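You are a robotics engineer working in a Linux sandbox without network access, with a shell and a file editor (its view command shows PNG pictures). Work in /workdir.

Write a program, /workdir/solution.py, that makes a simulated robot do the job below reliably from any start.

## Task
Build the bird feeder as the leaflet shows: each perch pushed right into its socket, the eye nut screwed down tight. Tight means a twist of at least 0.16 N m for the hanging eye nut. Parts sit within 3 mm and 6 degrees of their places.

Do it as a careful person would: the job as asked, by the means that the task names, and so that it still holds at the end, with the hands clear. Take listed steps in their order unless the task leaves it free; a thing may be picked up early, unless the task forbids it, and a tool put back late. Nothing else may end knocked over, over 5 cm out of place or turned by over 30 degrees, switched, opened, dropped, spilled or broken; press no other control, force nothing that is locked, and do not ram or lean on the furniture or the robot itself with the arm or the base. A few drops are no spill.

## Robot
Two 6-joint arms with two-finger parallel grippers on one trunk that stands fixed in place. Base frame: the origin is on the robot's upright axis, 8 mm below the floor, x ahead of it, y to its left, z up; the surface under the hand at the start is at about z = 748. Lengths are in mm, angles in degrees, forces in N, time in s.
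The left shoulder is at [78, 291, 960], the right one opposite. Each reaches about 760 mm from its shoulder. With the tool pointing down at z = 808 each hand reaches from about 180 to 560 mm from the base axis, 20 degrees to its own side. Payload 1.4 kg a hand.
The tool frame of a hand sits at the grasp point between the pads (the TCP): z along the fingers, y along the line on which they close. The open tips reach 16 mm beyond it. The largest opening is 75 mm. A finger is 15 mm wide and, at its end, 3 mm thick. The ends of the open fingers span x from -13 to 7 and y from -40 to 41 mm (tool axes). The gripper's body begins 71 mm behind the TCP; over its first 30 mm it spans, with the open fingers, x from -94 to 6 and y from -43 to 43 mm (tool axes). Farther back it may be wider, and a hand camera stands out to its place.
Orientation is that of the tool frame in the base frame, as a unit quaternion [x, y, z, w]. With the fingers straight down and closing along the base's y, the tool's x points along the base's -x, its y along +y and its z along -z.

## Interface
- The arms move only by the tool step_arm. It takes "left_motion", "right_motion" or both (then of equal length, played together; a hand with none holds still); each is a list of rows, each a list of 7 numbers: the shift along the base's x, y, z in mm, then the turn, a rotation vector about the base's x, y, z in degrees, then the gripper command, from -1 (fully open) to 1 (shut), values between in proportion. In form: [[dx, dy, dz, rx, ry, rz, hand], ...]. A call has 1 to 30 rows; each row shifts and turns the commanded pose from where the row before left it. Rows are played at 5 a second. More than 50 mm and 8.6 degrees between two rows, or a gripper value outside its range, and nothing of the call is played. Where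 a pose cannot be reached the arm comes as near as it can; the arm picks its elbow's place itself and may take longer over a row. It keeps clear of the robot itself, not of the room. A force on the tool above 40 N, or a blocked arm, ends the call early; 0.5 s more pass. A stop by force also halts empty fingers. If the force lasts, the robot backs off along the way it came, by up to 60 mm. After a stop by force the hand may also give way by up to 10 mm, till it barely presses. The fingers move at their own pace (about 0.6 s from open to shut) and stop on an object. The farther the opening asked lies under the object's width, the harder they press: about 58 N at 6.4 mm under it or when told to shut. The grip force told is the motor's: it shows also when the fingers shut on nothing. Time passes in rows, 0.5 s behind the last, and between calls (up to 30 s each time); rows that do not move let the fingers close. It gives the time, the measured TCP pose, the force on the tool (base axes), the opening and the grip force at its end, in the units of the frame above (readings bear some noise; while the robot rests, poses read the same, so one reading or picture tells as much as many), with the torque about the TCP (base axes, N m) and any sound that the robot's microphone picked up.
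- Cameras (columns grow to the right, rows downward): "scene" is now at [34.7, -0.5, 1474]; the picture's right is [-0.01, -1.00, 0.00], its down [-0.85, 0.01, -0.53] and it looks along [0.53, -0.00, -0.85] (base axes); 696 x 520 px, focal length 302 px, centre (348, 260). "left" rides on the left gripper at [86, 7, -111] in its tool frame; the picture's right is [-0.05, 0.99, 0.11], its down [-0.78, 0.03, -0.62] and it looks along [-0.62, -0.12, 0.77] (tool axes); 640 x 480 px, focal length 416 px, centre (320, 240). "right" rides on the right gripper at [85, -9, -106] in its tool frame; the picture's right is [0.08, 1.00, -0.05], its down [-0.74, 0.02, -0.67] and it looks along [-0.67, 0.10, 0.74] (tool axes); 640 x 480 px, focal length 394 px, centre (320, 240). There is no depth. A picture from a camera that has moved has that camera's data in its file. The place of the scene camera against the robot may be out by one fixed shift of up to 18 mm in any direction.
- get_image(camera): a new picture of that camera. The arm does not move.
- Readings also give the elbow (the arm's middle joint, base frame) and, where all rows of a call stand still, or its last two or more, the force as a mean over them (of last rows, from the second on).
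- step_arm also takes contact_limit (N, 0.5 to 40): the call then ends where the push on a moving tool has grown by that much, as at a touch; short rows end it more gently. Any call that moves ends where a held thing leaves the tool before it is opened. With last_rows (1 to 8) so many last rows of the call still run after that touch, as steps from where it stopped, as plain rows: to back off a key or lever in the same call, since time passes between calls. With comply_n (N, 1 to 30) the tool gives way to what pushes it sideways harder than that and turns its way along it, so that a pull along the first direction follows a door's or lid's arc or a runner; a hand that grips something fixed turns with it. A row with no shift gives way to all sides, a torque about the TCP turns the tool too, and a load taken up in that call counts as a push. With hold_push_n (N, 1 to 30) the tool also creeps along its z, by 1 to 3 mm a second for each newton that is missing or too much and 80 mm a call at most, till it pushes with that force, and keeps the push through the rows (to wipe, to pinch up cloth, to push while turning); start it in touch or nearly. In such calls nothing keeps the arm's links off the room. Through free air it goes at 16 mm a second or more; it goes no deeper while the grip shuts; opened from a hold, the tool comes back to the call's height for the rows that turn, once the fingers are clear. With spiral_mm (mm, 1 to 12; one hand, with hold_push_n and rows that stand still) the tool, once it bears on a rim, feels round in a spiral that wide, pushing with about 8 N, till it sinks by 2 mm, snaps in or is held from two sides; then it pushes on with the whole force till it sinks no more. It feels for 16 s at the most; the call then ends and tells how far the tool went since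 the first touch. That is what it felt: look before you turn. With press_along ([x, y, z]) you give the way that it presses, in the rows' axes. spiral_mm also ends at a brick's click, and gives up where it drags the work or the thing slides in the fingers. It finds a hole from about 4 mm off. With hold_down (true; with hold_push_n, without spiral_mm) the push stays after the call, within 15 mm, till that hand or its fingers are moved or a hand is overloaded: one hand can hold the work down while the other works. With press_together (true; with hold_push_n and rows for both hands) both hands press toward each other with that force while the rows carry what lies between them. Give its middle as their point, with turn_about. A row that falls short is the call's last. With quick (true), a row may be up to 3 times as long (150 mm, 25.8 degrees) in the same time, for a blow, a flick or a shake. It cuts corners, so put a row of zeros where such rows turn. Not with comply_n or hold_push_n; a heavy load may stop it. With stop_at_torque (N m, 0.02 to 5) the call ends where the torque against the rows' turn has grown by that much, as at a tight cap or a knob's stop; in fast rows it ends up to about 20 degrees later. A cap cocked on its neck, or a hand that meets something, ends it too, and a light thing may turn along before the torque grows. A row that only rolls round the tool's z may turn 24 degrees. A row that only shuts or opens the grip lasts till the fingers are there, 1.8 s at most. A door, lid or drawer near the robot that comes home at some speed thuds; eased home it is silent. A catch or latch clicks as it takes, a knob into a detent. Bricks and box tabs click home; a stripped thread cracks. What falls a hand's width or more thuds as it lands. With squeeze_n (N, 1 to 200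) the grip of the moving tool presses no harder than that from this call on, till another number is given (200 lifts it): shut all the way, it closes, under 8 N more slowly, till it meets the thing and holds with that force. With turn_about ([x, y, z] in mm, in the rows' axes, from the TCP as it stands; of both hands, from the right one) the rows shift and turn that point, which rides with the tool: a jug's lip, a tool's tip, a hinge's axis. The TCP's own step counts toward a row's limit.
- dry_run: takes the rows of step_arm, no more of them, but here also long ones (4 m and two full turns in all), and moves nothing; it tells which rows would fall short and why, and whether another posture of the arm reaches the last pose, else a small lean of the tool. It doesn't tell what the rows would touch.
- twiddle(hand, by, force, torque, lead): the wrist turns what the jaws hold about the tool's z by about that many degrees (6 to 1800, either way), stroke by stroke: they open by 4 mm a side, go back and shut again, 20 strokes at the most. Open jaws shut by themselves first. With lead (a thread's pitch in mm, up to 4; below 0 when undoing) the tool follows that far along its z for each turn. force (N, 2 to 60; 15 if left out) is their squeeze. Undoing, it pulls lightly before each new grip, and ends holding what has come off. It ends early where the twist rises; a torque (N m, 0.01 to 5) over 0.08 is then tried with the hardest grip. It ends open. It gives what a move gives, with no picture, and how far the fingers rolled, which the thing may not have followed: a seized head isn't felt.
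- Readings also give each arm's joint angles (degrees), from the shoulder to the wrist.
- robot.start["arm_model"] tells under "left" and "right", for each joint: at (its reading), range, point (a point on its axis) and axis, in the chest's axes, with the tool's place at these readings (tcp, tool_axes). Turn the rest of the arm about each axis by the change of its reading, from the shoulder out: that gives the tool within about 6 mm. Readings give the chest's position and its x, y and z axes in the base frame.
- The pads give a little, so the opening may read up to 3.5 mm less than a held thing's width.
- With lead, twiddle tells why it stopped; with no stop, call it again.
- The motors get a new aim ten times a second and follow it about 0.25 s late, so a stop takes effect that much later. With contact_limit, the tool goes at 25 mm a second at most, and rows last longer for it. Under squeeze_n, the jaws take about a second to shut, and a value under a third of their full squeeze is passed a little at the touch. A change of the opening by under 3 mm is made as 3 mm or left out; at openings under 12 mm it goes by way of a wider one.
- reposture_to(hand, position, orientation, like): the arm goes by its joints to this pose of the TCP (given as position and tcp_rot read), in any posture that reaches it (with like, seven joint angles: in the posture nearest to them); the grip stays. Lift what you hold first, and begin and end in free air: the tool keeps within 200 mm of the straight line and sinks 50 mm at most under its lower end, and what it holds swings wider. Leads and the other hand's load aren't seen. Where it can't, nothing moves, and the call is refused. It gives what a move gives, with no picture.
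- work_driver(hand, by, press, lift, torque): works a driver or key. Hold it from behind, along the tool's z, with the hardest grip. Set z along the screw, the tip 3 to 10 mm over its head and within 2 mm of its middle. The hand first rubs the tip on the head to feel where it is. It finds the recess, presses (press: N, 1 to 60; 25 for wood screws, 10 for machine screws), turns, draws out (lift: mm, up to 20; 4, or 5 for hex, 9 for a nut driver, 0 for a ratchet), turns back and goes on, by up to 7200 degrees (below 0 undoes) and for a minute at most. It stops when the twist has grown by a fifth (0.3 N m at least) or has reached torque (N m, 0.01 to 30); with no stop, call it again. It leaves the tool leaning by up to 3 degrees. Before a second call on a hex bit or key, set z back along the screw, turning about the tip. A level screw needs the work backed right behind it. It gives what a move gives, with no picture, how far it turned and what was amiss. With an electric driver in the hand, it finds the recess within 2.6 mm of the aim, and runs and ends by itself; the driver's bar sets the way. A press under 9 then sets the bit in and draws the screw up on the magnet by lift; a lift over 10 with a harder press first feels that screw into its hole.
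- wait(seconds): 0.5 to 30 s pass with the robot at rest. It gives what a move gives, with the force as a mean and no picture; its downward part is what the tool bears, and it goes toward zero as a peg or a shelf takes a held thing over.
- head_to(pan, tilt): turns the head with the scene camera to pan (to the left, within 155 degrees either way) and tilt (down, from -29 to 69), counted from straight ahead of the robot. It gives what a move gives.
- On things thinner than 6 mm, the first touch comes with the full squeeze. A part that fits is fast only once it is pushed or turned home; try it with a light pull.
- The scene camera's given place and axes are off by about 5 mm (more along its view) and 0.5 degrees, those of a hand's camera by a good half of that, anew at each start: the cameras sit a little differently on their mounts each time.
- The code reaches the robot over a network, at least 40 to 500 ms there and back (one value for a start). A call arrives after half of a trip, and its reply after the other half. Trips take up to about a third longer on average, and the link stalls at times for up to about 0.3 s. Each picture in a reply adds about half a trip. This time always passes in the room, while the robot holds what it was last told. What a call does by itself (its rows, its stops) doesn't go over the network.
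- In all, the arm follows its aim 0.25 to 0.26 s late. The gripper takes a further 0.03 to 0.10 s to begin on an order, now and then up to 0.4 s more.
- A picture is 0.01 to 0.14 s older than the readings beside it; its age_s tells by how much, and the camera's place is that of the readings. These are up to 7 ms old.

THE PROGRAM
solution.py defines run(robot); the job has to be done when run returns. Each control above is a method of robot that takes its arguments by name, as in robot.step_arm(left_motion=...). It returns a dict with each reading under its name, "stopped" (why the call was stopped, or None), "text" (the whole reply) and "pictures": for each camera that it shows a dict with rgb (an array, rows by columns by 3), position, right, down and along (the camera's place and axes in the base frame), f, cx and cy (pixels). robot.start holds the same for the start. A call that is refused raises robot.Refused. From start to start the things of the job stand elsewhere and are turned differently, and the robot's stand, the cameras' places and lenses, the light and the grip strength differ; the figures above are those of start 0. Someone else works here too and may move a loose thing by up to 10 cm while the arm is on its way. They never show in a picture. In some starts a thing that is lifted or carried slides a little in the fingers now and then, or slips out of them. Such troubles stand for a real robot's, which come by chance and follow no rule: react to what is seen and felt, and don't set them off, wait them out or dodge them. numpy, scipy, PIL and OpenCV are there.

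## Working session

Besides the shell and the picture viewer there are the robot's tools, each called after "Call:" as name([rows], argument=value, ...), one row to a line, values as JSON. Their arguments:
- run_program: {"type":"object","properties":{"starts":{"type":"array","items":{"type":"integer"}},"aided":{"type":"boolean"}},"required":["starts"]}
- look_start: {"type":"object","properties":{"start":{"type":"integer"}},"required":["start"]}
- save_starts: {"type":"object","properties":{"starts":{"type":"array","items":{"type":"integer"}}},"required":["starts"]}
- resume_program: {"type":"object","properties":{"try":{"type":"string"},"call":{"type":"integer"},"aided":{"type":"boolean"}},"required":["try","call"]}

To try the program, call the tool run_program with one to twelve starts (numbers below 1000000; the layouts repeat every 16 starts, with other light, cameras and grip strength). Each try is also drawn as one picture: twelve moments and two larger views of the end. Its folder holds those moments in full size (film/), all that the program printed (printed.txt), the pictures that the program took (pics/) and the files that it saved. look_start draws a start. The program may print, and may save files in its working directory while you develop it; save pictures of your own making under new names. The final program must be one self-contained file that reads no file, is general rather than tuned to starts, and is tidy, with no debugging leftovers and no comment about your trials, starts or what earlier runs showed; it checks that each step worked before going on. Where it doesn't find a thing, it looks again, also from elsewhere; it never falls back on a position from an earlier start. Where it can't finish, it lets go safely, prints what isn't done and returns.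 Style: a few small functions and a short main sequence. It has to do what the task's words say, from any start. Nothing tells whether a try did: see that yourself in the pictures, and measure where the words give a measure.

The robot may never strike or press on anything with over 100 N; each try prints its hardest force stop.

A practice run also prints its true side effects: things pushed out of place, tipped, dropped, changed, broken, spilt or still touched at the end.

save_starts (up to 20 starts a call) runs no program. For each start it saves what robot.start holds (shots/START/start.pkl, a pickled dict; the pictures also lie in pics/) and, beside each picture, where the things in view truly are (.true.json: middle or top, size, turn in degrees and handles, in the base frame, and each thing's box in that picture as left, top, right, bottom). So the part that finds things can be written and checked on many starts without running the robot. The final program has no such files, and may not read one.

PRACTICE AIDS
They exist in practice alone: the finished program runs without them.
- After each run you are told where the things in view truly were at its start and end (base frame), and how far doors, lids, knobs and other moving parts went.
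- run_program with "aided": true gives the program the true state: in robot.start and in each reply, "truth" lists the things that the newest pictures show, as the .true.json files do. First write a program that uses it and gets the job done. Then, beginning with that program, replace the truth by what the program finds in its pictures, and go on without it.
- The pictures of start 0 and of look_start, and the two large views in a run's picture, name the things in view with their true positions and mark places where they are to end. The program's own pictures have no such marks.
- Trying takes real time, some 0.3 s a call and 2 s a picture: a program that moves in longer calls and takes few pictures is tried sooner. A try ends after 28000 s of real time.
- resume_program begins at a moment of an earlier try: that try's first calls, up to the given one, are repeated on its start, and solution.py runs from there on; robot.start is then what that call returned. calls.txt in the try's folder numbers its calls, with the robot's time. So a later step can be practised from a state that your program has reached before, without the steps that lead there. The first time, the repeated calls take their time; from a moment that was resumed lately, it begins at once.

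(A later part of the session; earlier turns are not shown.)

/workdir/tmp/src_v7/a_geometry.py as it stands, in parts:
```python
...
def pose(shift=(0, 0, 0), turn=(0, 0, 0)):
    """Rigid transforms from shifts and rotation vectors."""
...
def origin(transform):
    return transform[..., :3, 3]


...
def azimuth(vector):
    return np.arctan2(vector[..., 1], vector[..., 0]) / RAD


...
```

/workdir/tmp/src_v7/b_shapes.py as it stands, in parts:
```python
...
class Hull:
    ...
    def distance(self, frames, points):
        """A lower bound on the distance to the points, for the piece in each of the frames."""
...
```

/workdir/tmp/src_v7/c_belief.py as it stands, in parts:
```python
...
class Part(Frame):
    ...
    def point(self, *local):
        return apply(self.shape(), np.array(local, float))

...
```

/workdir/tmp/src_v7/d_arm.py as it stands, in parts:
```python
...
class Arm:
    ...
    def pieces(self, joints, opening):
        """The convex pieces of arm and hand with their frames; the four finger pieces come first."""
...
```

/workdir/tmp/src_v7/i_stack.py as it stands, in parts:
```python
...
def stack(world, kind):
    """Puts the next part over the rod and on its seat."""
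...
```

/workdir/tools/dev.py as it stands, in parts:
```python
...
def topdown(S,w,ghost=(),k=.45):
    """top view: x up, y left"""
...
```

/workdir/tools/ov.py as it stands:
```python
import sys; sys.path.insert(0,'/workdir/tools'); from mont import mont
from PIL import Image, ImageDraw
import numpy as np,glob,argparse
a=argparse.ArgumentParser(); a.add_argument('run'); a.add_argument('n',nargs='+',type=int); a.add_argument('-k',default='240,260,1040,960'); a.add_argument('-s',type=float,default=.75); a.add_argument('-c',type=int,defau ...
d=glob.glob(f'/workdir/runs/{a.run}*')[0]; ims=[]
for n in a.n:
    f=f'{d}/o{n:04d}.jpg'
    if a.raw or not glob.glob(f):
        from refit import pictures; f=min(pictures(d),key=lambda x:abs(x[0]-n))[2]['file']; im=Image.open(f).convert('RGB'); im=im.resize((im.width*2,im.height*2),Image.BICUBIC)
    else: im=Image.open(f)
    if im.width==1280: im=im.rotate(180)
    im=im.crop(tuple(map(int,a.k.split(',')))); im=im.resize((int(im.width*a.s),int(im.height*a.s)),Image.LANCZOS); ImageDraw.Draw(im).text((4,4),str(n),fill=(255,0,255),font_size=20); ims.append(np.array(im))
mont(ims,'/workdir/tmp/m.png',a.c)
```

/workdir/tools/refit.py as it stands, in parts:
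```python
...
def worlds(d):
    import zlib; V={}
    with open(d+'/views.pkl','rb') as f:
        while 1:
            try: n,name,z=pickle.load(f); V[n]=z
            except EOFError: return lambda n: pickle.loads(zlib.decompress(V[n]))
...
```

```bash
cd /workdir && cat tools/dev.py && ls && ls runs 2>/dev/null | tail -20; ls tools tmp | head -120
```

```text
"""development loader: executes src/*.py into one module 'sol' (picklable)"""
import sys,glob,types,pickle,os
def source(upto='z'):
    return ''.join(open(f).read() for f in sorted(glob.glob('/workdir/src/[a-z]_*.py')) if os.path.basename(f)[0]<=upto)
def load():
    m=types.ModuleType('sol'); sys.modules['sol']=m; m.trace=m.trace_trial=m.trace_all=lambda *a:None; m.note=lambda *a,**k:None
    for f in sorted(glob.glob('/workdir/src/[a-z]_*.py')): exec(compile(open(f).read(),f,'exec'),m.__dict__)
    return m
KIND={'feeder base':'base','seed cone':'cone','port ring':'ring','seed tube':'tube','tube lid':'lid','rain roof':'roof','wooden perch':'perch','hanging eye nut':'nut'}
ORDER=['base','roof','ring','lid','cone','tube','nut','perch']
def things(start):
    import json; seen={}
    for c in('scene','left','right'):
        for t in json.load(open(f'/workdir/shots/{start}/pics/000_{c}.true.json'))['things']: seen[t['name'],tuple(t['centre'])]=t
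    return list(seen.values())
def seed(S,w,th,noise=0,sig=3):
    import numpy as np
    base=[t for t in th if t['name']=='feeder base'][0]; s=base['size'][2]/247; z0=base['foot_top_z'][0]; dz=w.level-z0
    for k in ORDER:
        for t in th:
            if KIND.get(t['name'])!=k: continue
            c=np.array(t['centre'],float)+[*w.rng.normal(size=2)*noise,dz]; sp=[sig,sig,.05,.02,.02,0]
            T=S.pose([*c[:2],w.level],(0,0,t['yaw']))
            if k=='ring': sp[5]=5
            if k=='perch': T=S.pose(c,(0,0,t['yaw'])); sp=[sig,sig,1.5,0,.5,4]
            if k=='nut': T=S.pose(c,(0,0,t['yaw']))@S.spin(S.X,106)@S.slide(S.Z,-22*s); sp=[sig,1,sig,3,6,3]
            w.parts.append(S.Part(w,k,T,sp))
def overlay(S,view,part,rows,im=None,k=2):
    import cv2,numpy as np
    if im is None:
        im=view.rgb.copy(); e=cv2.morphologyEx(np.isfinite(view.robot_depth).astype(np.uint8),cv2.MORPH_GRADIENT,np.ones((2,2),np.uint8)); im[e>0]=(255,128,0)
        im=cv2.resize(im,None,fx=k,fy=k,interpolation=cv2.INTER_CUBIC)
    if part is not None and len(rows):
        px,n,_=view.outline(part,rows); d,t=view.match(px,n,2)
        for u,a,b in zip(px,d,t): cv2.circle(im,tuple(np.rint((u+.5)*k-.5).astype(int)),1,(0,255,255) if abs(a)<1 and b>.3 else (255,0,255),-1)
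    return im
def dots(view,px,ok,im=None,k=2):
    import cv2,numpy as np
    if im is None: im=overlay(None,view,None,[])
    for u,a in zip(px,ok): cv2.circle(im,tuple(np.rint((u+.5)*k-.5).astype(int)),1,(0,255,255) if a else (255,0,255),-1)
    return im
class Spy:
    """wraps the robot: numbers calls, logs replies"""
    def __init__(s,robot,n0=0): s.r=robot; s.start=robot.start; s.Refused=robot.Refused; s.n=n0; s.last=robot.start; s.t=0; s.truth={}
    def __getattr__(s,name):
        def f(**k):
            r=getattr(s.r,name)(**k); s.n+=1
            if 'left_position' in r: s.last=r; s.t=r.get('t',0)
            s.any=r
            with open('log.pkl','ab') as fh: pickle.dump((s.n,name,k,{a:(b if a!='pictures' else {c:{x:y for x,y in p.items() if x!='rgb'} for c,p in b.items()}) for a,b in r.items()}),fh)
            return r
        return f
def rig(S,robot,draw=True):
    import numpy as np,cv2,time
    np.set_printoptions(suppress=True,linewidth=200,precision=2)
    spy=Spy(robot); t0=time.time()
    def note(*a):
        with open('notes.txt','a') as fh: print(f'[{spy.n} t{spy.t:.0f} w{time.time()-t0:.0f}]',*[round(float(x),2) if isinstance(x,(float,np.floating)) else x for x in a],file=fh)
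    cur={}; note0=note
    def flush():
        for v,c in list(cur.items()):
            del cur[v]; note0(f'  look{v.n}',v.name,' '.join(c['txt']))
            if draw:
                im=None
                for part,(px,ok) in c['rows'].items(): im=dots(v,px,ok,im)
                if im is not None: cv2.imwrite(f'o{v.n:04d}.jpg',im[...,::-1],[1,85])
    def note(*a): flush(); note0(*a)
    last={}
    def trace(view,part,rows,share,sur):
        px,n,_=view.outline(part,rows); d,t=view.match(px,n,2); last.setdefault((view.n,part),[]).append((share,sur,px,(abs(d)<1)&(t>.3)))
    def trace_all(view,shares,count):
        c=cur.setdefault(view,dict(txt=[],rows={}))
        for part,s in shares.items():
            L=last.get((view.n,part))
            if s is None or not L: continue
            share,sur,px,ok=min(L,key=lambda e:abs(e[0]-s)) if s else max(L,key=lambda e:e[0])
            c['txt'].append(f'{part.kind}:{share:.2f}/{sur:.0f}'.replace(':0.',':.')+'!'*(not s)); c['rows'][part]=px,ok
        for k in [k for k in last if k[0]<view.n-3]: del last[k]
    S.trace_all=trace_all
    view0=S.World.view
    def view(w,arm=None):
        v=view0(w,arm); v.n,v.name=spy.n,arm.name if arm else 'scene'
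        if draw:
            import zlib; w.robot=None
            with open('views.pkl','ab') as fh: pickle.dump((v.n,v.name,zlib.compress(pickle.dumps(w),1)),fh)
            w.robot=spy
        return v
    S.note,S.trace,S.World.view=note,trace,view
    return spy
def checkpoint(w,name,**extra):
    spy=w.robot; w.robot=None
    with open(f'ck_{name}.pkl','wb') as fh: pickle.dump((w,spy.n,extra),fh)
    w.robot=spy; sys.modules['sol'].note('CHECKPOINT',name,'call',spy.n)
def restore(spy,path):
    w,n,extra=pickle.load(open(path,'rb')); w.robot=spy; spy.n=n
    for a in w.arms:
        if not hasattr(a,'lag'): a.lag=sys.modules['sol'].Lag()
    return w,extra
def topdown(S,w,ghost=(),k=.45):
    """top view: x up, y left"""
    import cv2,numpy as np
    im=np.full((int(950*k),int(1500*k),3),255,np.uint8); f=lambda p:np.c_[(750-p[:,1])*k,(950-p[:,0])*k].astype(np.int32)
    for q in f(w.fixtures): cv2.circle(im,tuple(q),1,(150,150,150),-1)
    col=dict(base=(0,100,0),roof=(0,170,0),ring=(0,60,0),lid=(0,0,220),cone=(0,200,220),tube=(220,180,120),nut=(0,120,200),perch=(40,70,140))
    for p in w.parts: cv2.fillConvexPoly(im,cv2.convexHull(f(p.cloud())),col[p.kind])
    for a,q,c in [(a,a.joints,(0,0,0)) for a in w.arms]+[(a,q,(255,0,255)) for a,q in ghost]:
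        for h,fr in a.pieces(q,a.opening): cv2.polylines(im,[cv2.convexHull(f(S.apply(fr,h.corners)))],True,c,1)
    return im
ed.py
exp.py
pics
runs
shots
solution.py
src
start0
tmp
tools
032_start3
032_start9
033_start100
033_start101
033_start102
033_start103
033_start104
033_start105
033_start106
033_start107
033_start96
033_start97
033_start98
033_start99
034_start16
034_start17
034_start18
034_start19
034_start25
034_start31
tmp:
b0.txt
b1.txt
col.py
col0.pkl
col1.pkl
col2.py
dr.py
dt.py
dt0.pkl
dt1.pkl
dt2.py
dt3.py
e0.txt
e1.txt
e2e.py
exp_full.py
exp_survey.py
fm.py
gr.py
leaf.png
ln.py
m.png
m0.png
m1.png
mock
o00.png
o01.png
o02.png
o03.png
o04.png
o05.png
o06.png
o07.png
o08.png
o09.png
o10.png
o11.png
o12.png
o13.png
o14.png
o15.png
o16.png
o17.png
o18.png
o19.png
o20.png
o21.png
o22.png
o23.png
o24.png
o25.png
o26.png
o27.png
o28.png
o29.png
o30.png
o31.png
o32.png
o33.png
o34.png
o35.png
o36.png
o37.png
o38.png
o39.png
o40.png
o41.png
o42.png
o43.png
pnp_007_start10.pkl
pnp_007_start3.pkl
pt.py
pv.py
q.py
s1.txt
s2.txt
sets.pkl
snd.py
src_v1
src_v2
src_v3
src_v4
src_v5
src_v6
src_v7
sw.py
wt.py

tools:
aid.py
ba.py
ba2.py
bench.py
boxpnp.py
common.py
dev.py
dz.py
ed.py
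em.py
em2.py
em3.py
em4.py
far.py
fin.py
jd.py
jj.py
jl.py
kin.py
lag.py
lagfit.py
lib0.py
mall.sh
mock.py
mont.py
n.sh
ov.py
plot.py
refit.py
snd.py
```

```bash
cd /workdir && cat tools/mock.py; cat tools/mall.sh tools/n.sh tools/tr.py tools/jj.py tools/refit.py
```

```text
"""kinematic stand-in for the robot; python tools/mock.py [start] runs exp.py against it"""
import sys,pickle,os,numpy as np; sys.path.insert(0,'/workdir/tools')
import dev
from scipy.spatial.transform import Rotation
class Mock:
    class Refused(Exception): pass
    def __init__(s,S,start): s.S=S; s.start=pickle.load(open(f'/workdir/shots/{start}/start.pkl','rb')); s.w=None; s.t=0; s.q={}; s.th=dev.things(start); s.tq=0
    def reply(s):
        r=dict(s.start,t=s.t,stopped=None,text='t',pictures={},truth=s.th)
        for a in s.w.arms:
            T=s.S.link_frames(a.mount,s.q.get(a.name,a.joints))[-1]; r[a.name+'_position']=T[:3,3].tolist(); r[a.name+'_tcp_rot']=Rotation.from_matrix(T[:3,:3]).as_quat().tolist(); r[a.name+'_grip_width']=a.grip if a.grip>0 else s.width(a)
        if any(a.force[2]<-14 for a in s.w.arms): s.tq+=1
        r['left_torque']=r['right_torque']=[0,0,.1+.04*max(0,s.tq-30)]
        return r
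    def width(s,a):
        p=a.load or getattr(a,'target',None)
        return dict(base=6,perch=7,nut=19,cone=14,ring=57,tube=57,lid=17,roof=22)[p.kind]*s.w.scale if len(s.w.stack)<9 else 6
    def step_arm(s,**k):
        S=s.S
        for a in s.w.arms:
            rows=k.get(a.name+'_motion')
            if not rows: continue
            rows=np.array(rows); assert len(rows)<=30 and np.linalg.norm(rows[:,:3],axis=1).max()<50 and np.linalg.norm(rows[:,3:6],axis=1).max()<8.6
            T=s.aims.setdefault(a.name,a.reading(s.start)); q=s.q.get(a.name,a.joints)
            for row in rows:
                T=S.nudged(T,row[:6]); c=S.joint_angles(a.mount,T)[0]
                q=np.clip(q,c-a.lag.predict(q,np.ones(6)),c-a.lag.predict(q,-np.ones(6)))
            if len(rows)>3 and (rows[-2,:6]@rows[-1,:6]<0) and (rows[-2,:6]@rows[-3,:6]<0): q=c-a.lag.predict(q,0)
            s.aims[a.name]=T; s.q[a.name]=q
        s.t+=len(k.get('left_motion') or k['right_motion'])*.2+.7; return s.reply()
    aims=None
    def dry_run(s,**k): return dict(text="ok")
    def wait(s,**k): return s.reply()
    def head_to(s,**k): return s.reply()
    def get_image(s,camera):
        p=dict(s.start['pictures'][camera]); s.t+=.3
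        for a in s.w.arms:
            if a.name==camera:
                T=s.S.link_frames(a.mount,a.joints)[-1]@a.camera_mount; p.update(position=T[:3,3],right=T[:3,0],down=T[:3,1],along=T[:3,2])
        return dict(s.reply(),pictures={camera:p})
def setup(start,quiet=False):
    S=dev.load(); m=Mock(S,start); m.aims={}; S.dev=dev
    call=S.World.call; view=S.World.view
    def c(w,*a,**k): m.w=w; return call(w,*a,**k)
    def v(w,*a,**k): m.w=w; return view(w,*a,**k)
    S.yielding=lambda q,f:0*q; S.enter=lambda w,a,place,lead,way,tol:S.settle(w,a,S.carrying(a,S.slide(way,5)@place()))
    clasp=S.clasp
    def cl(w,a,p,*x): a.target=p; return clasp(w,a,p,*x)
    S.clasp=cl
    init=S.World.__init__
    def i(w,r):
        init(w,r); b=[t for t in m.th if t['name']=='feeder base'][0]; w.belief.mean[w.growth]=b['size'][2]/247-1; w.belief.mean[w.table.index[2]]=b['foot_top_z'][0]-745
    S.World.__init__=i; S.View.__init__=lambda v,w,p,c:setattr(v,'world',w)
    S.World.call,S.World.view=c,v; S.fit=lambda *a,**k:1.; exec(open('/workdir/tools/aid.py').read(),S.__dict__)
    os.makedirs(f'/workdir/tmp/mock/{start}',exist_ok=True); os.chdir(f'/workdir/tmp/mock/{start}')
    for f in ('notes.txt','log.pkl'):
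        if os.path.exists(f): os.remove(f)
    return S,m
if __name__=='__main__':
    S,m=setup(int(sys.argv[1]) if len(sys.argv)>1 else 3)
    dev.checkpoint=lambda *a,**k:None
    exec(compile(open('/workdir/exp.py').read(),'/workdir/exp.py','exec'),S.__dict__)
    try: S.experiment(dev.rig(S,m,False))
    finally: print(''.join(l[:170].rstrip()+'\n' for l in open('notes.txt').readlines() if 'look' not in l)[-int(os.environ.get('N',1500)):])
#!/bin/bash
# runs the mock on the given starts and prints one line each
export OMP_NUM_THREADS=1 OPENBLAS_NUM_THREADS=1
cd /workdir; echo "$@" | tr ' ' '\n' | xargs -P2 -I{} sh -c 'python tools/mock.py {} > tmp/mock_{}.txt 2>&1'
for k in "$@"; do f=tmp/mock/$k/notes.txt
echo "$k: $(grep LINE $f | tail -1 | cut -d' ' -f5- | tr -s ' ') R:$(grep RELAY $f | cut -d' ' -f5 | tr '\n' ' ')$(grep -c DRAG $f) $(grep -E 'STEP|DONE' $f | tail -1) $(tail -1 tmp/mock_$k.txt | cut -c1-80)"; rm tmp/mock_$k.txt; done
#!/bin/bash
# n.sh run start from to [width] [exclude]: notes between two call numbers
awk -v a=$3 -v b=$4 '/^\[[0-9]+ t/{n=substr($1,2)+0; if(n>=a&&n<=b){$2="";$3="";print}}' /workdir/runs/$1_start$2/notes.txt | tr -s ' ' | grep -vE "${6:-zzzz}" | cut -c2-${5:-140}
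"""tr.py run_start [from to]: truth changes per call"""
import sys; sys.path.insert(0,'/workdir/tools'); from jj import *
def truth(r):
    th=r.get('truth'); return (th['things'] if isinstance(th,dict) else th) or []
if __name__=='__main__':
    lo,hi=map(int,sys.argv[2:4]); seen=set()
    for n,c,k,r in log('/workdir/runs/'+sys.argv[1]):
        now={(t['name'].split()[-1],*map(int,t['centre']),int(t['yaw']),int(t['tilt'])) for t in truth(r)}
        if lo<=n<=hi and now-seen: print(n,*sorted(now-seen))
        seen|=now
"""jj.py run start arm from to : per step_arm call: rows, command - joints before, joint change, command - joints after"""
import sys,pickle; sys.path.insert(0,'/workdir/tools'); import dev,numpy as np
S=dev.load()
def log(d):
    out=[]
    with open(d+'/log.pkl','rb') as f:
        while 1:
            try: out.append(pickle.load(f))
            except EOFError: return out
def series(run,start,name):
    import zlib; n0,_,z=pickle.load(open(f'/workdir/runs/{run}_start{start}/views.pkl','rb')); a=pickle.loads(zlib.decompress(z)).arms[name=='right']; aim=a.aim; q=a.joints; out=[]
    for n,c,k,r in log(f'/workdir/runs/{run}_start{start}'):
        if name+'_position' not in r or n<=n0: continue
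        rows=k.get(name+'_motion'); q1=S.joint_angles(a.mount,a.reading(r))[0]
        if rows:
            cs=[S.joint_angles(a.mount,aim)[0]]
            for row in rows: aim=S.nudged(aim,np.r_[np.round(row[:3],1),np.round(row[3:6],2)]); cs.append(S.joint_angles(a.mount,aim)[0])
            out.append((n,np.array(cs),q,q1,r))
            if r['stopped'] or 'out of reach' in r['text']: aim=a.reading(r)
        if c=='reposture_to' and k['hand']==name: aim=S.pose(k['position'],S.Rotation.from_quat(k['orientation']).as_rotvec()/S.RAD)
        q=q1
    return out
if __name__=='__main__':
    run,start,name,lo,hi=sys.argv[1:6]; f=lambda v:' '.join(f'{x:5.2f}' for x in v)
    for n,cs,q,q1,r in series(run,start,name):
        if int(lo)<=n<=int(hi): print(n,len(cs)-1,f(cs[-1]-q),'|',f(q1-q),'|',f(cs[-1]-q1))
import sys,pickle,glob,cv2,os; sys.path.insert(0,'/workdir/tools'); from jj import *
np.set_printoptions(precision=2,suppress=True,linewidth=200)
def files(d): return [f for f in sorted(glob.glob(d+'/pics/*.png'),key=lambda f:int(os.path.basename(f).split('_')[0])) if '/000_' not in f]
def pictures(d):
    L=[(n,k['camera'],r['pictures'][k['camera']]) for n,c,k,r in log(d) if c=='get_image']
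    return [(n,name,dict(p,file=f)) for (n,name,p),f in zip(L,files(d)[-len(L):])]
def viewof(w,name,p):
    p=dict(p,rgb=cv2.imread(p['file'])[...,::-1].copy())
    arm={a.name:a for a in w.arms}.get(name)
    if arm: arm.follow(S.camera_pose(p)@S.inv(arm.camera_mount))
    else: w.head.nominal=S.camera_pose(p)
    return S.View(w,p,arm.camera if arm else w.head)
def worlds(d):
    import zlib; V={}
    with open(d+'/views.pkl','rb') as f:
        while 1:
            try: n,name,z=pickle.load(f); V[n]=z
            except EOFError: return lambda n: pickle.loads(zlib.decompress(V[n]))
def notes(d):
    import re; return [(int(m[1]),m[2]) for l in open(d+'/notes.txt') for m in [re.match(r'\[(\d+) \S+ \S+ (.*)',l)] if m]
```

```bash
cd /workdir; tools/n.sh 034 16 392 412; echo; tools/n.sh 034 17 135 162; python tools/jj.py 034 17 left 148 158
```

```text
395 look394 left base:.77/3 ring:.42/4! tube:.73/0
395 look395 right base:.86/19 ring:.80/4 tube:.85/2
395 PLACED tube [-0.24 -0.82 -0.03 -0.23 -0.39 0.15]
395 CHECKPOINT upper_tube call 395
395 STEP lid
395 FETCH lid 10.32 left -110.0 46.0
399 look398 left lid:.89/0 nut:.94/3
399 settle [ 0.75 -0.64 0.41 -0.27 -0.08 -0. ]
401 look400 left lid:.04/5!
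401 settle [0.75 0.24 0.55 0.04 0.04 0.02]
402 grip lid 0.0 [ 0.84 -0.52 0.63 -0.26 -0.04 -0.07]
405 TROUBLE the jaws missed the lid
411 look411 scene base:.68/6 roof:.97/0 ring:.58/0 ring:.78/4 tube:.91/2 tube:.85/0 perch:.82/3 perch:.86/1 perch:.55/0 perch:.97/4 nut:.81
411 found lid 2.16 [ 288.42 -172.47 752.96]

136 look135 left base:.38/11! cone:.06/1! ring:.82/0
136 look136 right base:.32/1! ring:.91/4
136 watch [0.87] [ 4.83 -13.15 -9.8 -16.09 -5.74 -1.97]
136 line up [ -7. -1.99 -11. ]
137 settle [ -5.83 -2.43 -11.46 -1.17 2.01 -0.45]
137 thrust -8.92
138 pressed -9.31
139 pressed -8.98
141 entered -9.24 [8.38 5.12 9.24]
144 look143 left base:.39/4! cone:.08/2! ring:.83/0
144 look144 right base:.29/1! ring:.67/18
144 watch [0.75] [ 4.74 -12.75 -9.61 -16.14 -5.79 -1.84]
145 settle [-4.47 -0.78 -5.42 -1.07 1.69 -0.35]
146 settle [-5.06 -1.88 -5.44 -0.6 1.61 -0.55]
147 settle [-5.23 -1.8 -5.34 -0.6 1.66 -0.45]
149 look148 left base:.34/3! cone:.05/0! ring:.81/0
149 look149 right base:.30/0! ring:.86/14
149 watch [0.84] [ 4.85 -13.14 -9.7 -16.06 -5.75 -1.88]
149 line up [ -7.39 -3.18 -10.32]
150 settle [-6.12 -2.67 -5.16 -0.59 1.65 -0.65]
151 settle [-5.96 -3.27 -4.75 -0.62 1.79 -0.84]
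152 settle [-5.58 -2.41 -5.13 -0.65 1.89 -0.84]
154 look153 left base:.35/5! cone:.07/0! ring:.83/0
154 look154 right base:.34/0! ring:.91/0
154 watch [0.87] [ 4.85 -13.08 -9.61 -16.08 -5.78 -1.97]
154 line up [ -7.23 -2.98 -10.06]
155 settle [-5.67 -2.23 -4.65 -0.84 1.75 -0.72]
156 LAG [0.07 0.5 0.48 1.24 3.54 0.34]
157 TROUBLE the left arm is held back
150 14 -0.25  0.71  0.13  1.56  2.83 -0.20 | -0.12  0.08 -0.11  0.23 -0.11 -0.17 | -0.13  0.64  0.25  1.32  2.94 -0.03
151 14 -0.16  0.65  0.27  1.37  3.00  0.01 | -0.10 -0.01  0.18 -0.13 -0.16 -0.24 | -0.06  0.66  0.09  1.50  3.16  0.25
152 14 -0.17  0.69  0.09  1.56  3.23  0.21 | -0.17 -0.01 -0.06  0.11 -0.13 -0.16 |  0.00  0.70  0.14  1.45  3.36  0.38
155 14 -0.00  0.76  0.08  1.58  3.44  0.28 |  0.13  0.23 -0.29  0.25 -0.02  0.06 | -0.13  0.52  0.37  1.33  3.46  0.22
156 14  0.01  0.52  0.41  1.34  3.52  0.27 | -0.05  0.03 -0.08  0.09 -0.02 -0.07 |  0.06  0.49  0.49  1.24  3.53  0.34
158 5  0.06  0.47  0.01  1.04  1.65  0.07 | -0.08  0.01  0.06 -0.00 -0.02 -0.10 |  0.14  0.46 -0.04  1.05  1.67  0.17
```

```bash
cd /workdir && tools/n.sh 034 17 72 135 130 | head -70; python tools/tr.py 034_start17 60 175
```

```text
72 look71 left ring:.92/7
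72 settle [ 2.75 -1.06 1.25 0.02 -0.56 -0.19]
73 settle [-1.06 -0.52 0.2 0.13 0.21 -0.19]
74 grip ring 54.2 [-0.78 -0.53 0.44 0.11 -0.06 -0.19]
76 stand by 110 300 20 0.68
79 look78 left base:.78/2 ring:.90/18
79 look79 right base:.89/13 cone:.88/1
79 watch [0.9] [ 0.97 -1.72 -4.3 -2.28 -0.92 -1.55]
82 look81 left base:.85/7 cone:.80/3 ring:.49/6! ring:.84/8
82 look82 right base:.88/2 cone:.84/0 ring:.53/20 ring:.90/4
82 watch [0.27 0.72] [ 1.25 -2.19 -11.17 -3.94 -1.37 -2.25]
83 settle [ 1.4 1.61 0.62 -0.06 0.16 0.42]
84 settle [ 1.89 0.74 0.22 -0.15 0.03 0.43]
85 settle [ 1.15 0.16 0.09 -0.22 -0.13 0.14]
87 look86 left base:.46/11! ring:.84/2
87 look87 right base:.33/3! ring:.91/7
87 watch [0.88] [ 1.41 -2.8 -11.15 -4.25 -1.49 -2.13]
87 line up [ 1. -0.56 -4.2 ]
88 settle [-1.36 0.86 -3.43 -0.11 0.64 -0.24]
88 thrust -0.92
89 pressed -1.03
90 pressed -0.48
92 entered -0.94 [ 2.68 -1.25 0.94]
95 look94 left base:.45/31! ring:.74/4
95 look95 right base:.32/1! ring:.91/4
95 watch [0.83] [ 1.74 -3.48 -10.89 -4.88 -1.82 -1.9 ]
96 settle [ 0.37 0.11 1.2 -0.17 0.12 -0.05]
98 look97 left base:.48/19! ring:.68/6
98 look98 right base:.32/1! ring:.90/5
98 watch [0.79] [ 1.98 -4.29 -10.8 -6.01 -2.17 -2.2 ]
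98 line up [-0.34 -0.85 -4.01]
99 settle [-1.68 1.85 -4.59 -0.09 1.02 0.08]
99 thrust -2.08
100 pressed -1.88
101 pressed -1.19
103 entered -1.45 [ 3.14 -2.34 1.45]
106 look105 left base:.35/4! cone:.57/2 ring:.75/33
106 look106 right base:.32/0! ring:.91/5
106 watch [0.83] [ 2.52 -6.17 -10.75 -8.75 -2.96 -1.92]
107 settle [-0.34 2.05 -1.58 -0.1 0.47 -0.07]
108 settle [-0.04 1.76 -1.11 0.07 0.47 0.15]
109 settle [-0.34 1.37 -0.91 -0.03 0.29 0.22]
111 look110 left base:.27/20! ring:.52/21 ring:.66/6 ring:.63/1
111 look111 right base:.27/1! ring:.60/16 ring:.92/5 ring:.87/12
111 watch [0.56 0.64 0.55] [ 3.86 -10.75 -10.2 -14. -4.23 -2.17]
111 line up [-4.23 -0.94 -5.4 ]
112 settle [-3.93 0.26 -4.7 -0.05 1.31 -0.27]
113 settle [-4.11 -0.22 -4.03 -0.12 1.45 -0.51]
114 settle [-4.84 0.06 -4.3 -0.08 1.42 -0.26]
116 look115 left base:.25/15! cone:.04/23! ring:.80/19
116 look116 right base:.29/1! ring:.93/2
116 watch [0.86] [ 4.55 -12.09 -10.07 -15.43 -5.54 -2.17]
116 line up [-7.31 -1.26 -9.57]
117 settle [-6.04 -0.99 -5.84 -0.38 1.73 -0.46]
118 settle [-4.86 -2.13 -5.47 -0.43 1.66 -0.48]
119 settle [-5.17 -1.87 -5.52 -0.54 1.49 -0.52]
121 look120 left base:.36/8! cone:.06/1! ring:.81/4
121 look121 right base:.29/0! ring:.88/4
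121 watch [0.85] [ 4.73 -12.79 -9.9 -16.05 -5.69 -2.06]
121 line up [ -7.44 -2.87 -10.44]
122 settle [-5.5 -1.55 -5.79 -0.77 1.94 -0.59]
123 settle [-6.74 -1.26 -6.2 -0.24 1.68 -0.4 ]
124 settle [-6.24 -1.56 -5.98 -0.34 1.46 -0.58]
126 look125 left base:.40/8! cone:.07/5! ring:.85/0
126 look126 right base:.34/1! ring:.93/1
126 watch [0.89] [ 4.74 -12.96 -9.83 -16.13 -5.69 -2.04]
126 line up [ -7.76 -2.51 -11.08]
127 settle [-6.26 -2.49 -5.6 -0.41 1.78 -0.68]
128 settle [-5.79 -1.17 -5.17 -0.68 1.91 -0.53]
129 settle [-5.59 -0.87 -5.72 -0.57 1.82 -0.61]
60 ('cone', 435, 94, 772, 132, 0)
61 ('cone', 435, 94, 763, 132, 0)
70 ('pot', 1052, 85, 783, -155, 0)
74 ('ring', 677, 251, 770, 76, 0)
75 ('ring', 679, 251, 818, 76, 1)
76 ('ring', 433, 94, 1030, 98, 3)
80 ('ring', 435, 90, 817, 99, 3)
81 ('ring', 435, 90, 816, 99, 3)
83 ('base', 438, 98, 861, -92, 0) ('cone', 438, 97, 763, 131, 0) ('ring', 432, 93, 785, 100, 0)
84 ('cone', 438, 98, 763, 131, 0) ('ring', 432, 94, 785, 100, 0)
85 ('base', 440, 99, 861, -92, 0) ('cone', 439, 99, 763, 131, 0) ('ring', 433, 95, 785, 100, 0)
88 ('base', 441, 99, 861, -91, 0) ('cone', 440, 98, 763, 132, 0) ('ring', 436, 94, 782, 100, 1)
90 ('base', 441, 98, 861, -91, 0) ('cone', 440, 98, 763, 131, 0) ('ring', 435, 95, 782, 101, 1)
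91 ('base', 444, 96, 861, -89, 0) ('cone', 443, 96, 763, 134, 0) ('ring', 436, 93, 782, 100, 2)
92 ('ring', 436, 94, 782, 100, 2)
93 ('ring', 435, 95, 785, 100, 1)
96 ('cone', 443, 96, 763, 136, 0) ('ring', 434, 95, 785, 100, 2)
99 ('base', 445, 96, 861, -88, 0) ('cone', 443, 96, 764, 136, 0) ('ring', 436, 92, 784, 100, 2)
101 ('cone', 445, 95, 763, 137, 0) ('ring', 436, 92, 783, 100, 4)
102 ('base', 447, 96, 861, -88, 0) ('cone', 447, 95, 763, 139, 0) ('ring', 437, 93, 783, 100, 4)
103 ('ring', 438, 93, 783, 100, 4)
104 ('ring', 437, 94, 787, 100, 4)
107 ('base', 451, 99, 862, -90, 1) ('cone', 448, 98, 765, 137, 1) ('ring', 436, 94, 788, 100, 4)
108 ('base', 450, 100, 862, -90, 1) ('cone', 448, 99, 765, 136, 1) ('ring', 436, 94, 787, 100, 5)
109 ('base', 451, 101, 862, -91, 1) ('cone', 448, 100, 764, 136, 1) ('ring', 437, 95, 787, 100, 5)
112 ('base', 459, 104, 866, -90, 5) ('cone', 451, 100, 769, 137, 5) ('ring', 440, 95, 791, 100, 3)
114 ('base', 459, 105, 866, -90, 5) ('ring', 441, 96, 791, 100, 3)
117 ('base', 461, 107, 867, -90, 6) ('cone', 452, 101, 770, 137, 6) ('ring', 442, 97, 792, 101, 2)
118 ('base', 460, 109, 867, -91, 6) ('cone', 451, 102, 770, 136, 6) ('ring', 441, 98, 792, 101, 2)
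119 ('base', 461, 108, 867, -91, 6)
122 ('cone', 451, 102, 771, 136, 6)
123 ('base', 462, 109, 868, -91, 7) ('cone', 451, 102, 771, 135, 7) ('ring', 442, 98, 793, 101, 2)
124 ('base', 462, 109, 868, -92, 7) ('cone', 451, 103, 771, 135, 7)
127 ('base', 461, 109, 868, -92, 7) ('cone', 451, 103, 771, 134, 7)
128 ('base', 461, 108, 867, -92, 6) ('cone', 451, 102, 771, 134, 6)
129 ('base', 461, 108, 868, -91, 7) ('cone', 450, 102, 771, 134, 7) ('ring', 441, 97, 792, 101, 2)
132 ('base', 461, 108, 868, -92, 7)
133 ('cone', 450, 102, 771, 133, 7)
134 ('ring', 441, 98, 793, 101, 2)
137 ('base', 460, 107, 867, -92, 6) ('cone', 450, 102, 770, 132, 6) ('ring', 440, 97, 791, 100, 3)
139 ('base', 460, 107, 867, -93, 6) ('cone', 450, 103, 770, 132, 6) ('ring', 440, 98, 791, 100, 3)
140 ('base', 459, 107, 867, -93, 6) ('ring', 440, 98, 791, 101, 3)
142 ('base', 459, 107, 866, -93, 5) ('cone', 450, 103, 769, 132, 5)
145 ('base', 461, 109, 867, -93, 6) ('cone', 451, 104, 771, 132, 6) ('ring', 441, 99, 792, 100, 2)
146 ('base', 461, 110, 868, -93, 7) ('cone', 451, 104, 771, 132, 7)
147 ('base', 462, 110, 868, -93, 7)
150 ('base', 461, 109, 867, -93, 7)
151 ('cone', 450, 103, 771, 132, 6) ('ring', 441, 99, 792, 101, 2)
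156 ('cone', 451, 103, 770, 132, 6)
157 ('base', 460, 108, 867, -93, 6) ('ring', 441, 98, 791, 101, 3)
158 ('base', 460, 109, 867, -93, 6)
159 ('base', 433, 104, 861, -100, 0) ('cone', 434, 104, 763, 126, 0) ('ring', 432, 96, 1021, 101, 7)
160 ('ring', 533, 238, 803, 90, 10)
162 ('ring', 544, 239, 773, 91, 7)
164 ('ring', 541, 237, 770, 90, 0)
```

```bash
cd /workdir && tools/n.sh 034 17 62 71 130 | grep -E "FETCH|RELAY"; python tools/ov.py 034_start17 82 87 116 86 -k 0,0,1280,960 -s 0.5 -c 2
```

```text
67 FETCH ring 12.42 left 6.56 58.0
```

View /workdir/tmp/m.png

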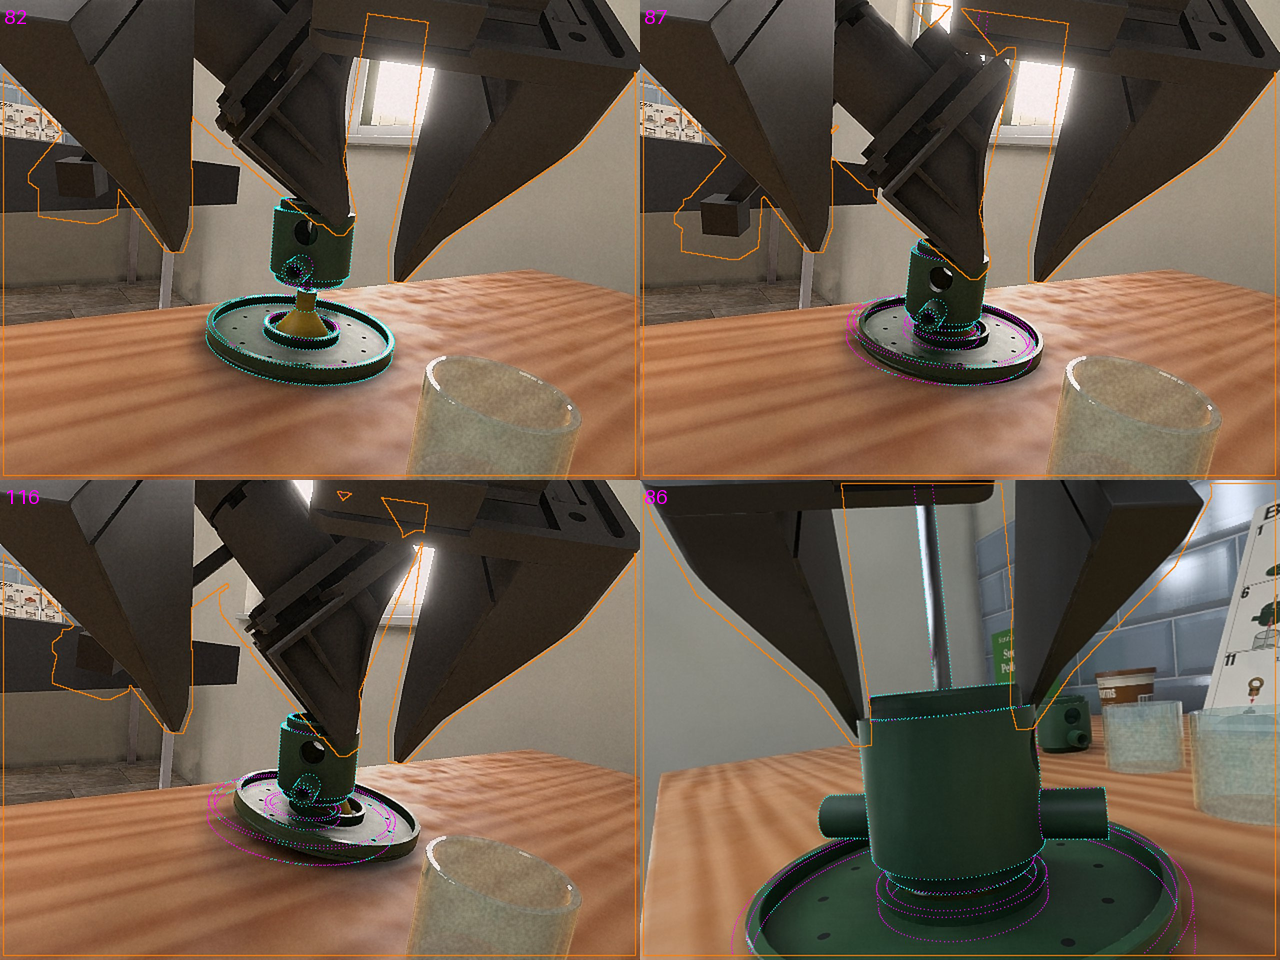

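```bash
cd /workdir && cat > tmp/q.py <<'E'
import sys; sys.path.insert(0,'/workdir/tools'); from refit import *
d='/workdir/runs/034_start17'; W=worlds(d)
for n in (78,81,86,115):
    w=W(n); a=w.arms[0]; T=a.pose(); base=w.stack[0]
    print(n,a.joints,S.origin(T),'head',S.azimuth(T[:3,2]),'pitch',np.arccos(-T[2,2])/S.RAD,'y',T[:3,1], 'level',w.level)
    rod=base.point(0,0,0)+np.outer(np.arange(0,247,3),S.Z)
    for arm in w.arms:
        print('  ',arm.name,[round(float(h.distance(f,rod)[0])) for h,f in arm.pieces(arm.joints[None],arm.opening)], arm.joints)
cv2.imwrite('/workdir/tmp/m.png',dev.topdown(S,W(86),k=.8))
E
python tmp/q.py
```

```text
78 [-44.53  17.61  78.48  60.53 -55.53 -62.9 ] [ 429.58   92.67 1055.46] head 30.04232630496462 pitch 58.11190371416585 y [-0.5   0.86 -0.01] level 747.5321416104808
   left [47, 47, 60, 60, 60, 60, 60, 60, 60, 60, 60] [-44.53  17.61  78.48  60.53 -55.53 -62.9 ]
   right [60, 60, 60, 60, 60, 60, 60, 60, 60, 60, 60] [ 19.5   53.46  62.18  64.74 -48.03 -87.13]
81 [-44.11  29.99 108.89  19.88 -53.92 -65.65] [431.35  90.27 846.31] head 30.83509355290146 pitch 56.036811271423865 y [-0.52  0.85 -0.02] level 746.8076394775858
   left [22, 30, 23, 29, 6, 30, 60, 60, 60, 60, 60] [-44.11  29.99 108.89  19.88 -53.92 -65.65]
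   right [60, 60, 60, 60, 60, 60, 60, 60, 60, 60, 60] [ 19.49  53.46  62.19  64.75 -48.03 -87.15]
86 [-43.03  33.94 109.1   18.24 -51.81 -66.63] [430.58  95.21 817.31] head 32.5819539792546 pitch 53.71351752430804 y [-0.54  0.84  0.  ] level 746.8226234414153
   left [27, 26, 27, 26, 1, 25, 60, 60, 60, 59, 60] [-43.03  33.94 109.1   18.24 -51.81 -66.63]
   right [60, 60, 60, 60, 60, 60, 60, 60, 60, 60, 60] [ 19.49  53.46  62.19  64.75 -48.03 -87.15]
115 [-39.    33.66 103.58  25.52 -42.4  -65.11] [438.1   96.46 821.96] head 32.83816780412526 pitch 44.57422394960779 y [-0.54  0.84  0.01] level 746.8446202192317
   left [24, 30, 23, 30, -15, 7, 45, 60, 36, 31, 60] [-39.    33.66 103.58  25.52 -42.4  -65.11]
   right [60, 60, 60, 60, 60, 60, 60, 60, 60, 60, 60] [ 19.49  53.46  62.21  64.73 -48.03 -87.15]
```

View /workdir/tmp/m.png

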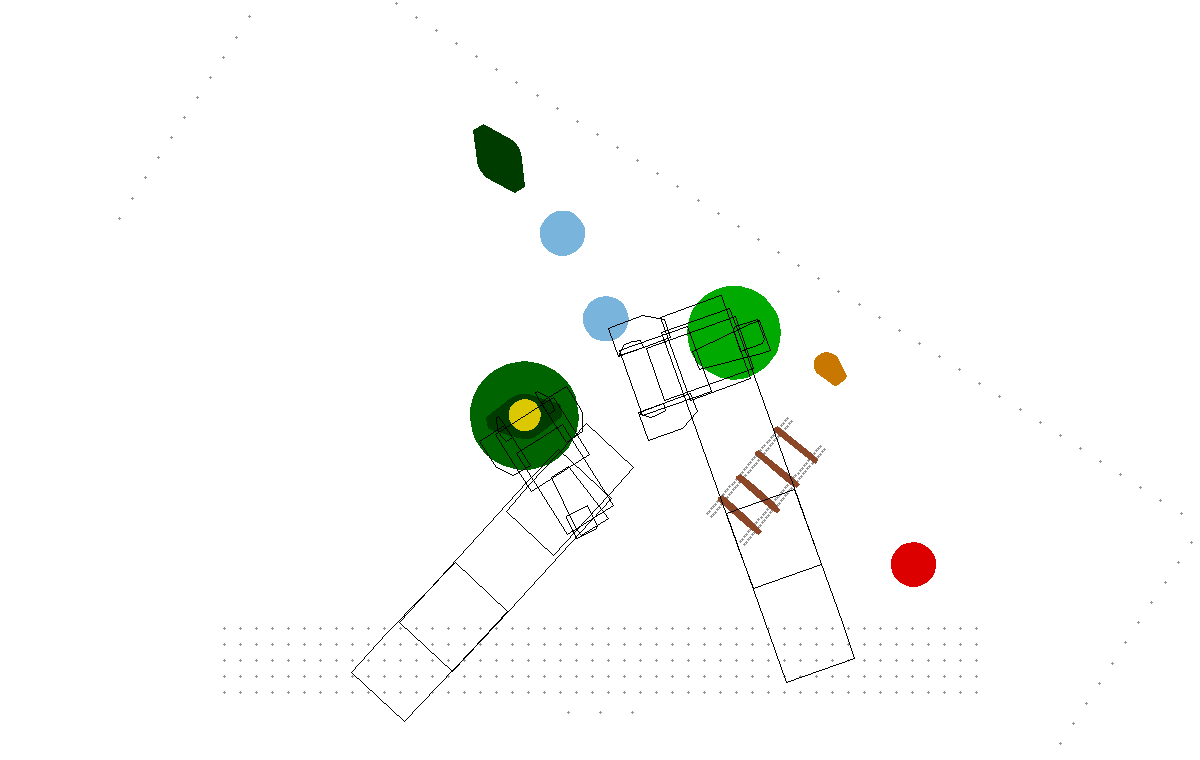

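```bash
cd /workdir && tools/n.sh 034 18 0 62 150 'found|settle' | head -50; python tools/jj.py 034 18 right 0 60; ls runs/034_start18 runs/034_start18/film | head -30 | tr '\n' ' '
```

```text
0 STEP finding the parts
4 look4 scene
6 look6 scene base:.82/1 roof:.92/1 ring:.84/0 ring:.90/0 lid:.88/0 cone:.93/0 tube:.90/0 tube:.88/0 perch:.92/0 perch:.87/0
10 look8 scene base:.79/1 roof:.90/1 ring:.87/2 ring:.89/1 lid:.94/0 cone:.92/0 tube:.90/1 tube:.87/0 perch:.91/1 perch:.87/4 nut:.83/0
10 look10 left base:.89/3 roof:.98/29 tube:.78/6 perch:.89/9 perch:.76/19 nut:.84/8
12 look12 left base:.82/21 roof:.96/4 ring:.94/2 lid:.92/3 tube:.79/4 tube:.36/17! perch:.86/3 perch:.75/12 nut:.63/1 perch:.92/1 perch:.87/0
12 LOST tube 0.67 0 [367.94 203.86 743.24]
30 look14 left base:.85/9 roof:.99/2 ring:.88/2 ring:.77/8
30 look16 left base:.87/3 roof:.94/1 ring:.85/11 ring:.78/1 lid:.92/1 cone:.94/3 tube:.91/1
30 look18 left ring:.87/0 ring:.82/3 lid:.90/1 cone:.91/0
30 look21 right base:.87/3 roof:.95/4 ring:.86/6 ring:.81/1 lid:.82/7 cone:.88/0 perch:.78/18 nut:.81/3 perch:.89/4 perch:.94/2 tube:.75/2
30 look23 right base:.81/0 roof:.97/10 ring:.73/2 tube:.85/1 perch:.84/2 perch:.75/18 nut:.87/3 perch:.84/1 perch:.85/2 tube:.76/2
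30 look25 right roof:.96/3 tube:.94/6 nut:.84/1 perch:.97/9
30 look27 right roof:.94/6 tube:.83/1 perch:.86/4 perch:.80/11 nut:.90/1 perch:.74/0 perch:.92/2
30 look29 right tube:.84/9
30 CHECKPOINT finding_the_parts call 30
30 STEP mapping the table
30 ROOM 5.0 0.99 746.95
30 CHECKPOINT mapping_the_table call 30
30 STEP making room round the base
30 LINE 70 [3 3 3 0 0 0 0 4 2 0 0 0 0 0 0 1 2 3]
30 CHECKPOINT making_room_round_the_base call 30
30 STEP cone
30 FETCH cone 7.72 left -40.0 55.0
33 look32 left base:.69/1 roof:.85/1 ring:.85/6 ring:.83/3 lid:.93/2 cone:.88/1 tube:.71/0 perch:.57/16 perch:.00/0! nut:.58/1 perch:.51/5 perch:.19/
35 look34 left cone:.92/3
36 grip cone 13.5 [-0.1 -0.67 0.68 -0.15 -0.2 -0.23]
38 stand by 100 300 5 0.58
41 look40 left base:.76/3 cone:.95/5
41 look41 right base:.04/1! cone:.59/19
41 watch [0.77] [ 0.13 -0.58 0.25 0.3 -0.05 0.6 ]
46 look45 left base:.79/1 cone:.97/1
46 look46 right base:.02/3! cone:.55/12
46 watch [0.76] [ 0.41 -0.51 0.07 -0.02 0.02 0.94]
46 line up [ 0.98 -1.18 -4.72]
49 look48 left base:.47/4! cone:.96/1
49 look49 right base:.02/1! cone:.58/2
49 watch [0.77] [ 0.62 -0.51 0.05 0.03 -0.07 1.01]
49 line up [ 0.93 -1.03 -5.22]
50 thrust 0.42
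51 pressed 0.87
52 pressed 1.02
54 entered 0.26 [ 1.07 -0.38 -0.26]
57 look56 left base:.92/6 cone:.96/1
57 look57 right base:.18/46! cone:.61/2
57 watch [0.79] [ 0.59 -0.29 0.15 0.45 0.19 1.41]
60 look59 left base:.89/13 cone:.96/0
60 look60 right base:.01/2! cone:.56/1
60 watch [0.76] [ 0.69 -0.32 0.08 0.46 0.34 1.45]
60 line up [ 0.72 -0.5 -5.41]
20 19 123.35 34.06 -34.35  1.18 -0.18  0.34 | 123.46 33.50 -34.60  1.46 -0.02  0.85 | -0.11  0.56  0.25 -0.29 -0.16 -0.51
22 5  6.87 -33.45 33.99 -1.01 -0.36 -1.05 |  6.73 -33.06 33.77 -0.42 -0.32 -0.36 |  0.14 -0.39  0.22 -0.59 -0.05 -0.69
24 8 -40.29 33.57 -33.48 -0.67  0.48 -0.70 | -40.45 33.09 -33.21 -1.43  0.06 -1.18 |  0.17  0.47 -0.27  0.76  0.41  0.48
26 5 -4.81 -33.51 33.45  1.61  0.56  1.08 | -4.67 -32.72 33.30  1.68  0.38  0.60 | -0.14 -0.79  0.14 -0.07  0.18  0.49
28 5 -25.13 -0.83 -0.66 -0.79 -0.50  0.38 | -24.68 -0.33 -0.65 -0.65 -0.32  0.01 | -0.45 -0.50 -0.01 -0.14 -0.18  0.37
30 10 -60.46  0.11  0.77  0.46  0.52  0.05 | -59.81  0.73  0.05  0.68  0.70  0.58 | -0.66 -0.63  0.72 -0.22 -0.19 -0.52
39 28 109.13 66.77 -65.57  4.73 -61.03 -78.08 | 109.08 67.51 -67.00  2.33 -60.59 -77.87 |  0.05 -0.74  1.43  2.41 -0.45 -0.20
runs/034_start18: calls.txt ck_cone.pkl ck_finding_the_parts.pkl ck_making_room_round_the_base.pkl ck_mapping_the_table.pkl film film.png log.pkl notes.txt o0006.jpg o0008.jpg o0010.jpg o0012.jpg o0014.jpg o0016.jpg o0018.jpg o0021.jpg o0023.jpg o0025.jpg o0027.jpg o0029.jpg o0032.jpg o0034.jpg o0040.jpg o0041.jpg o0045.jpg o0046.jpg o0048.jpg o0049.jpg 
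```

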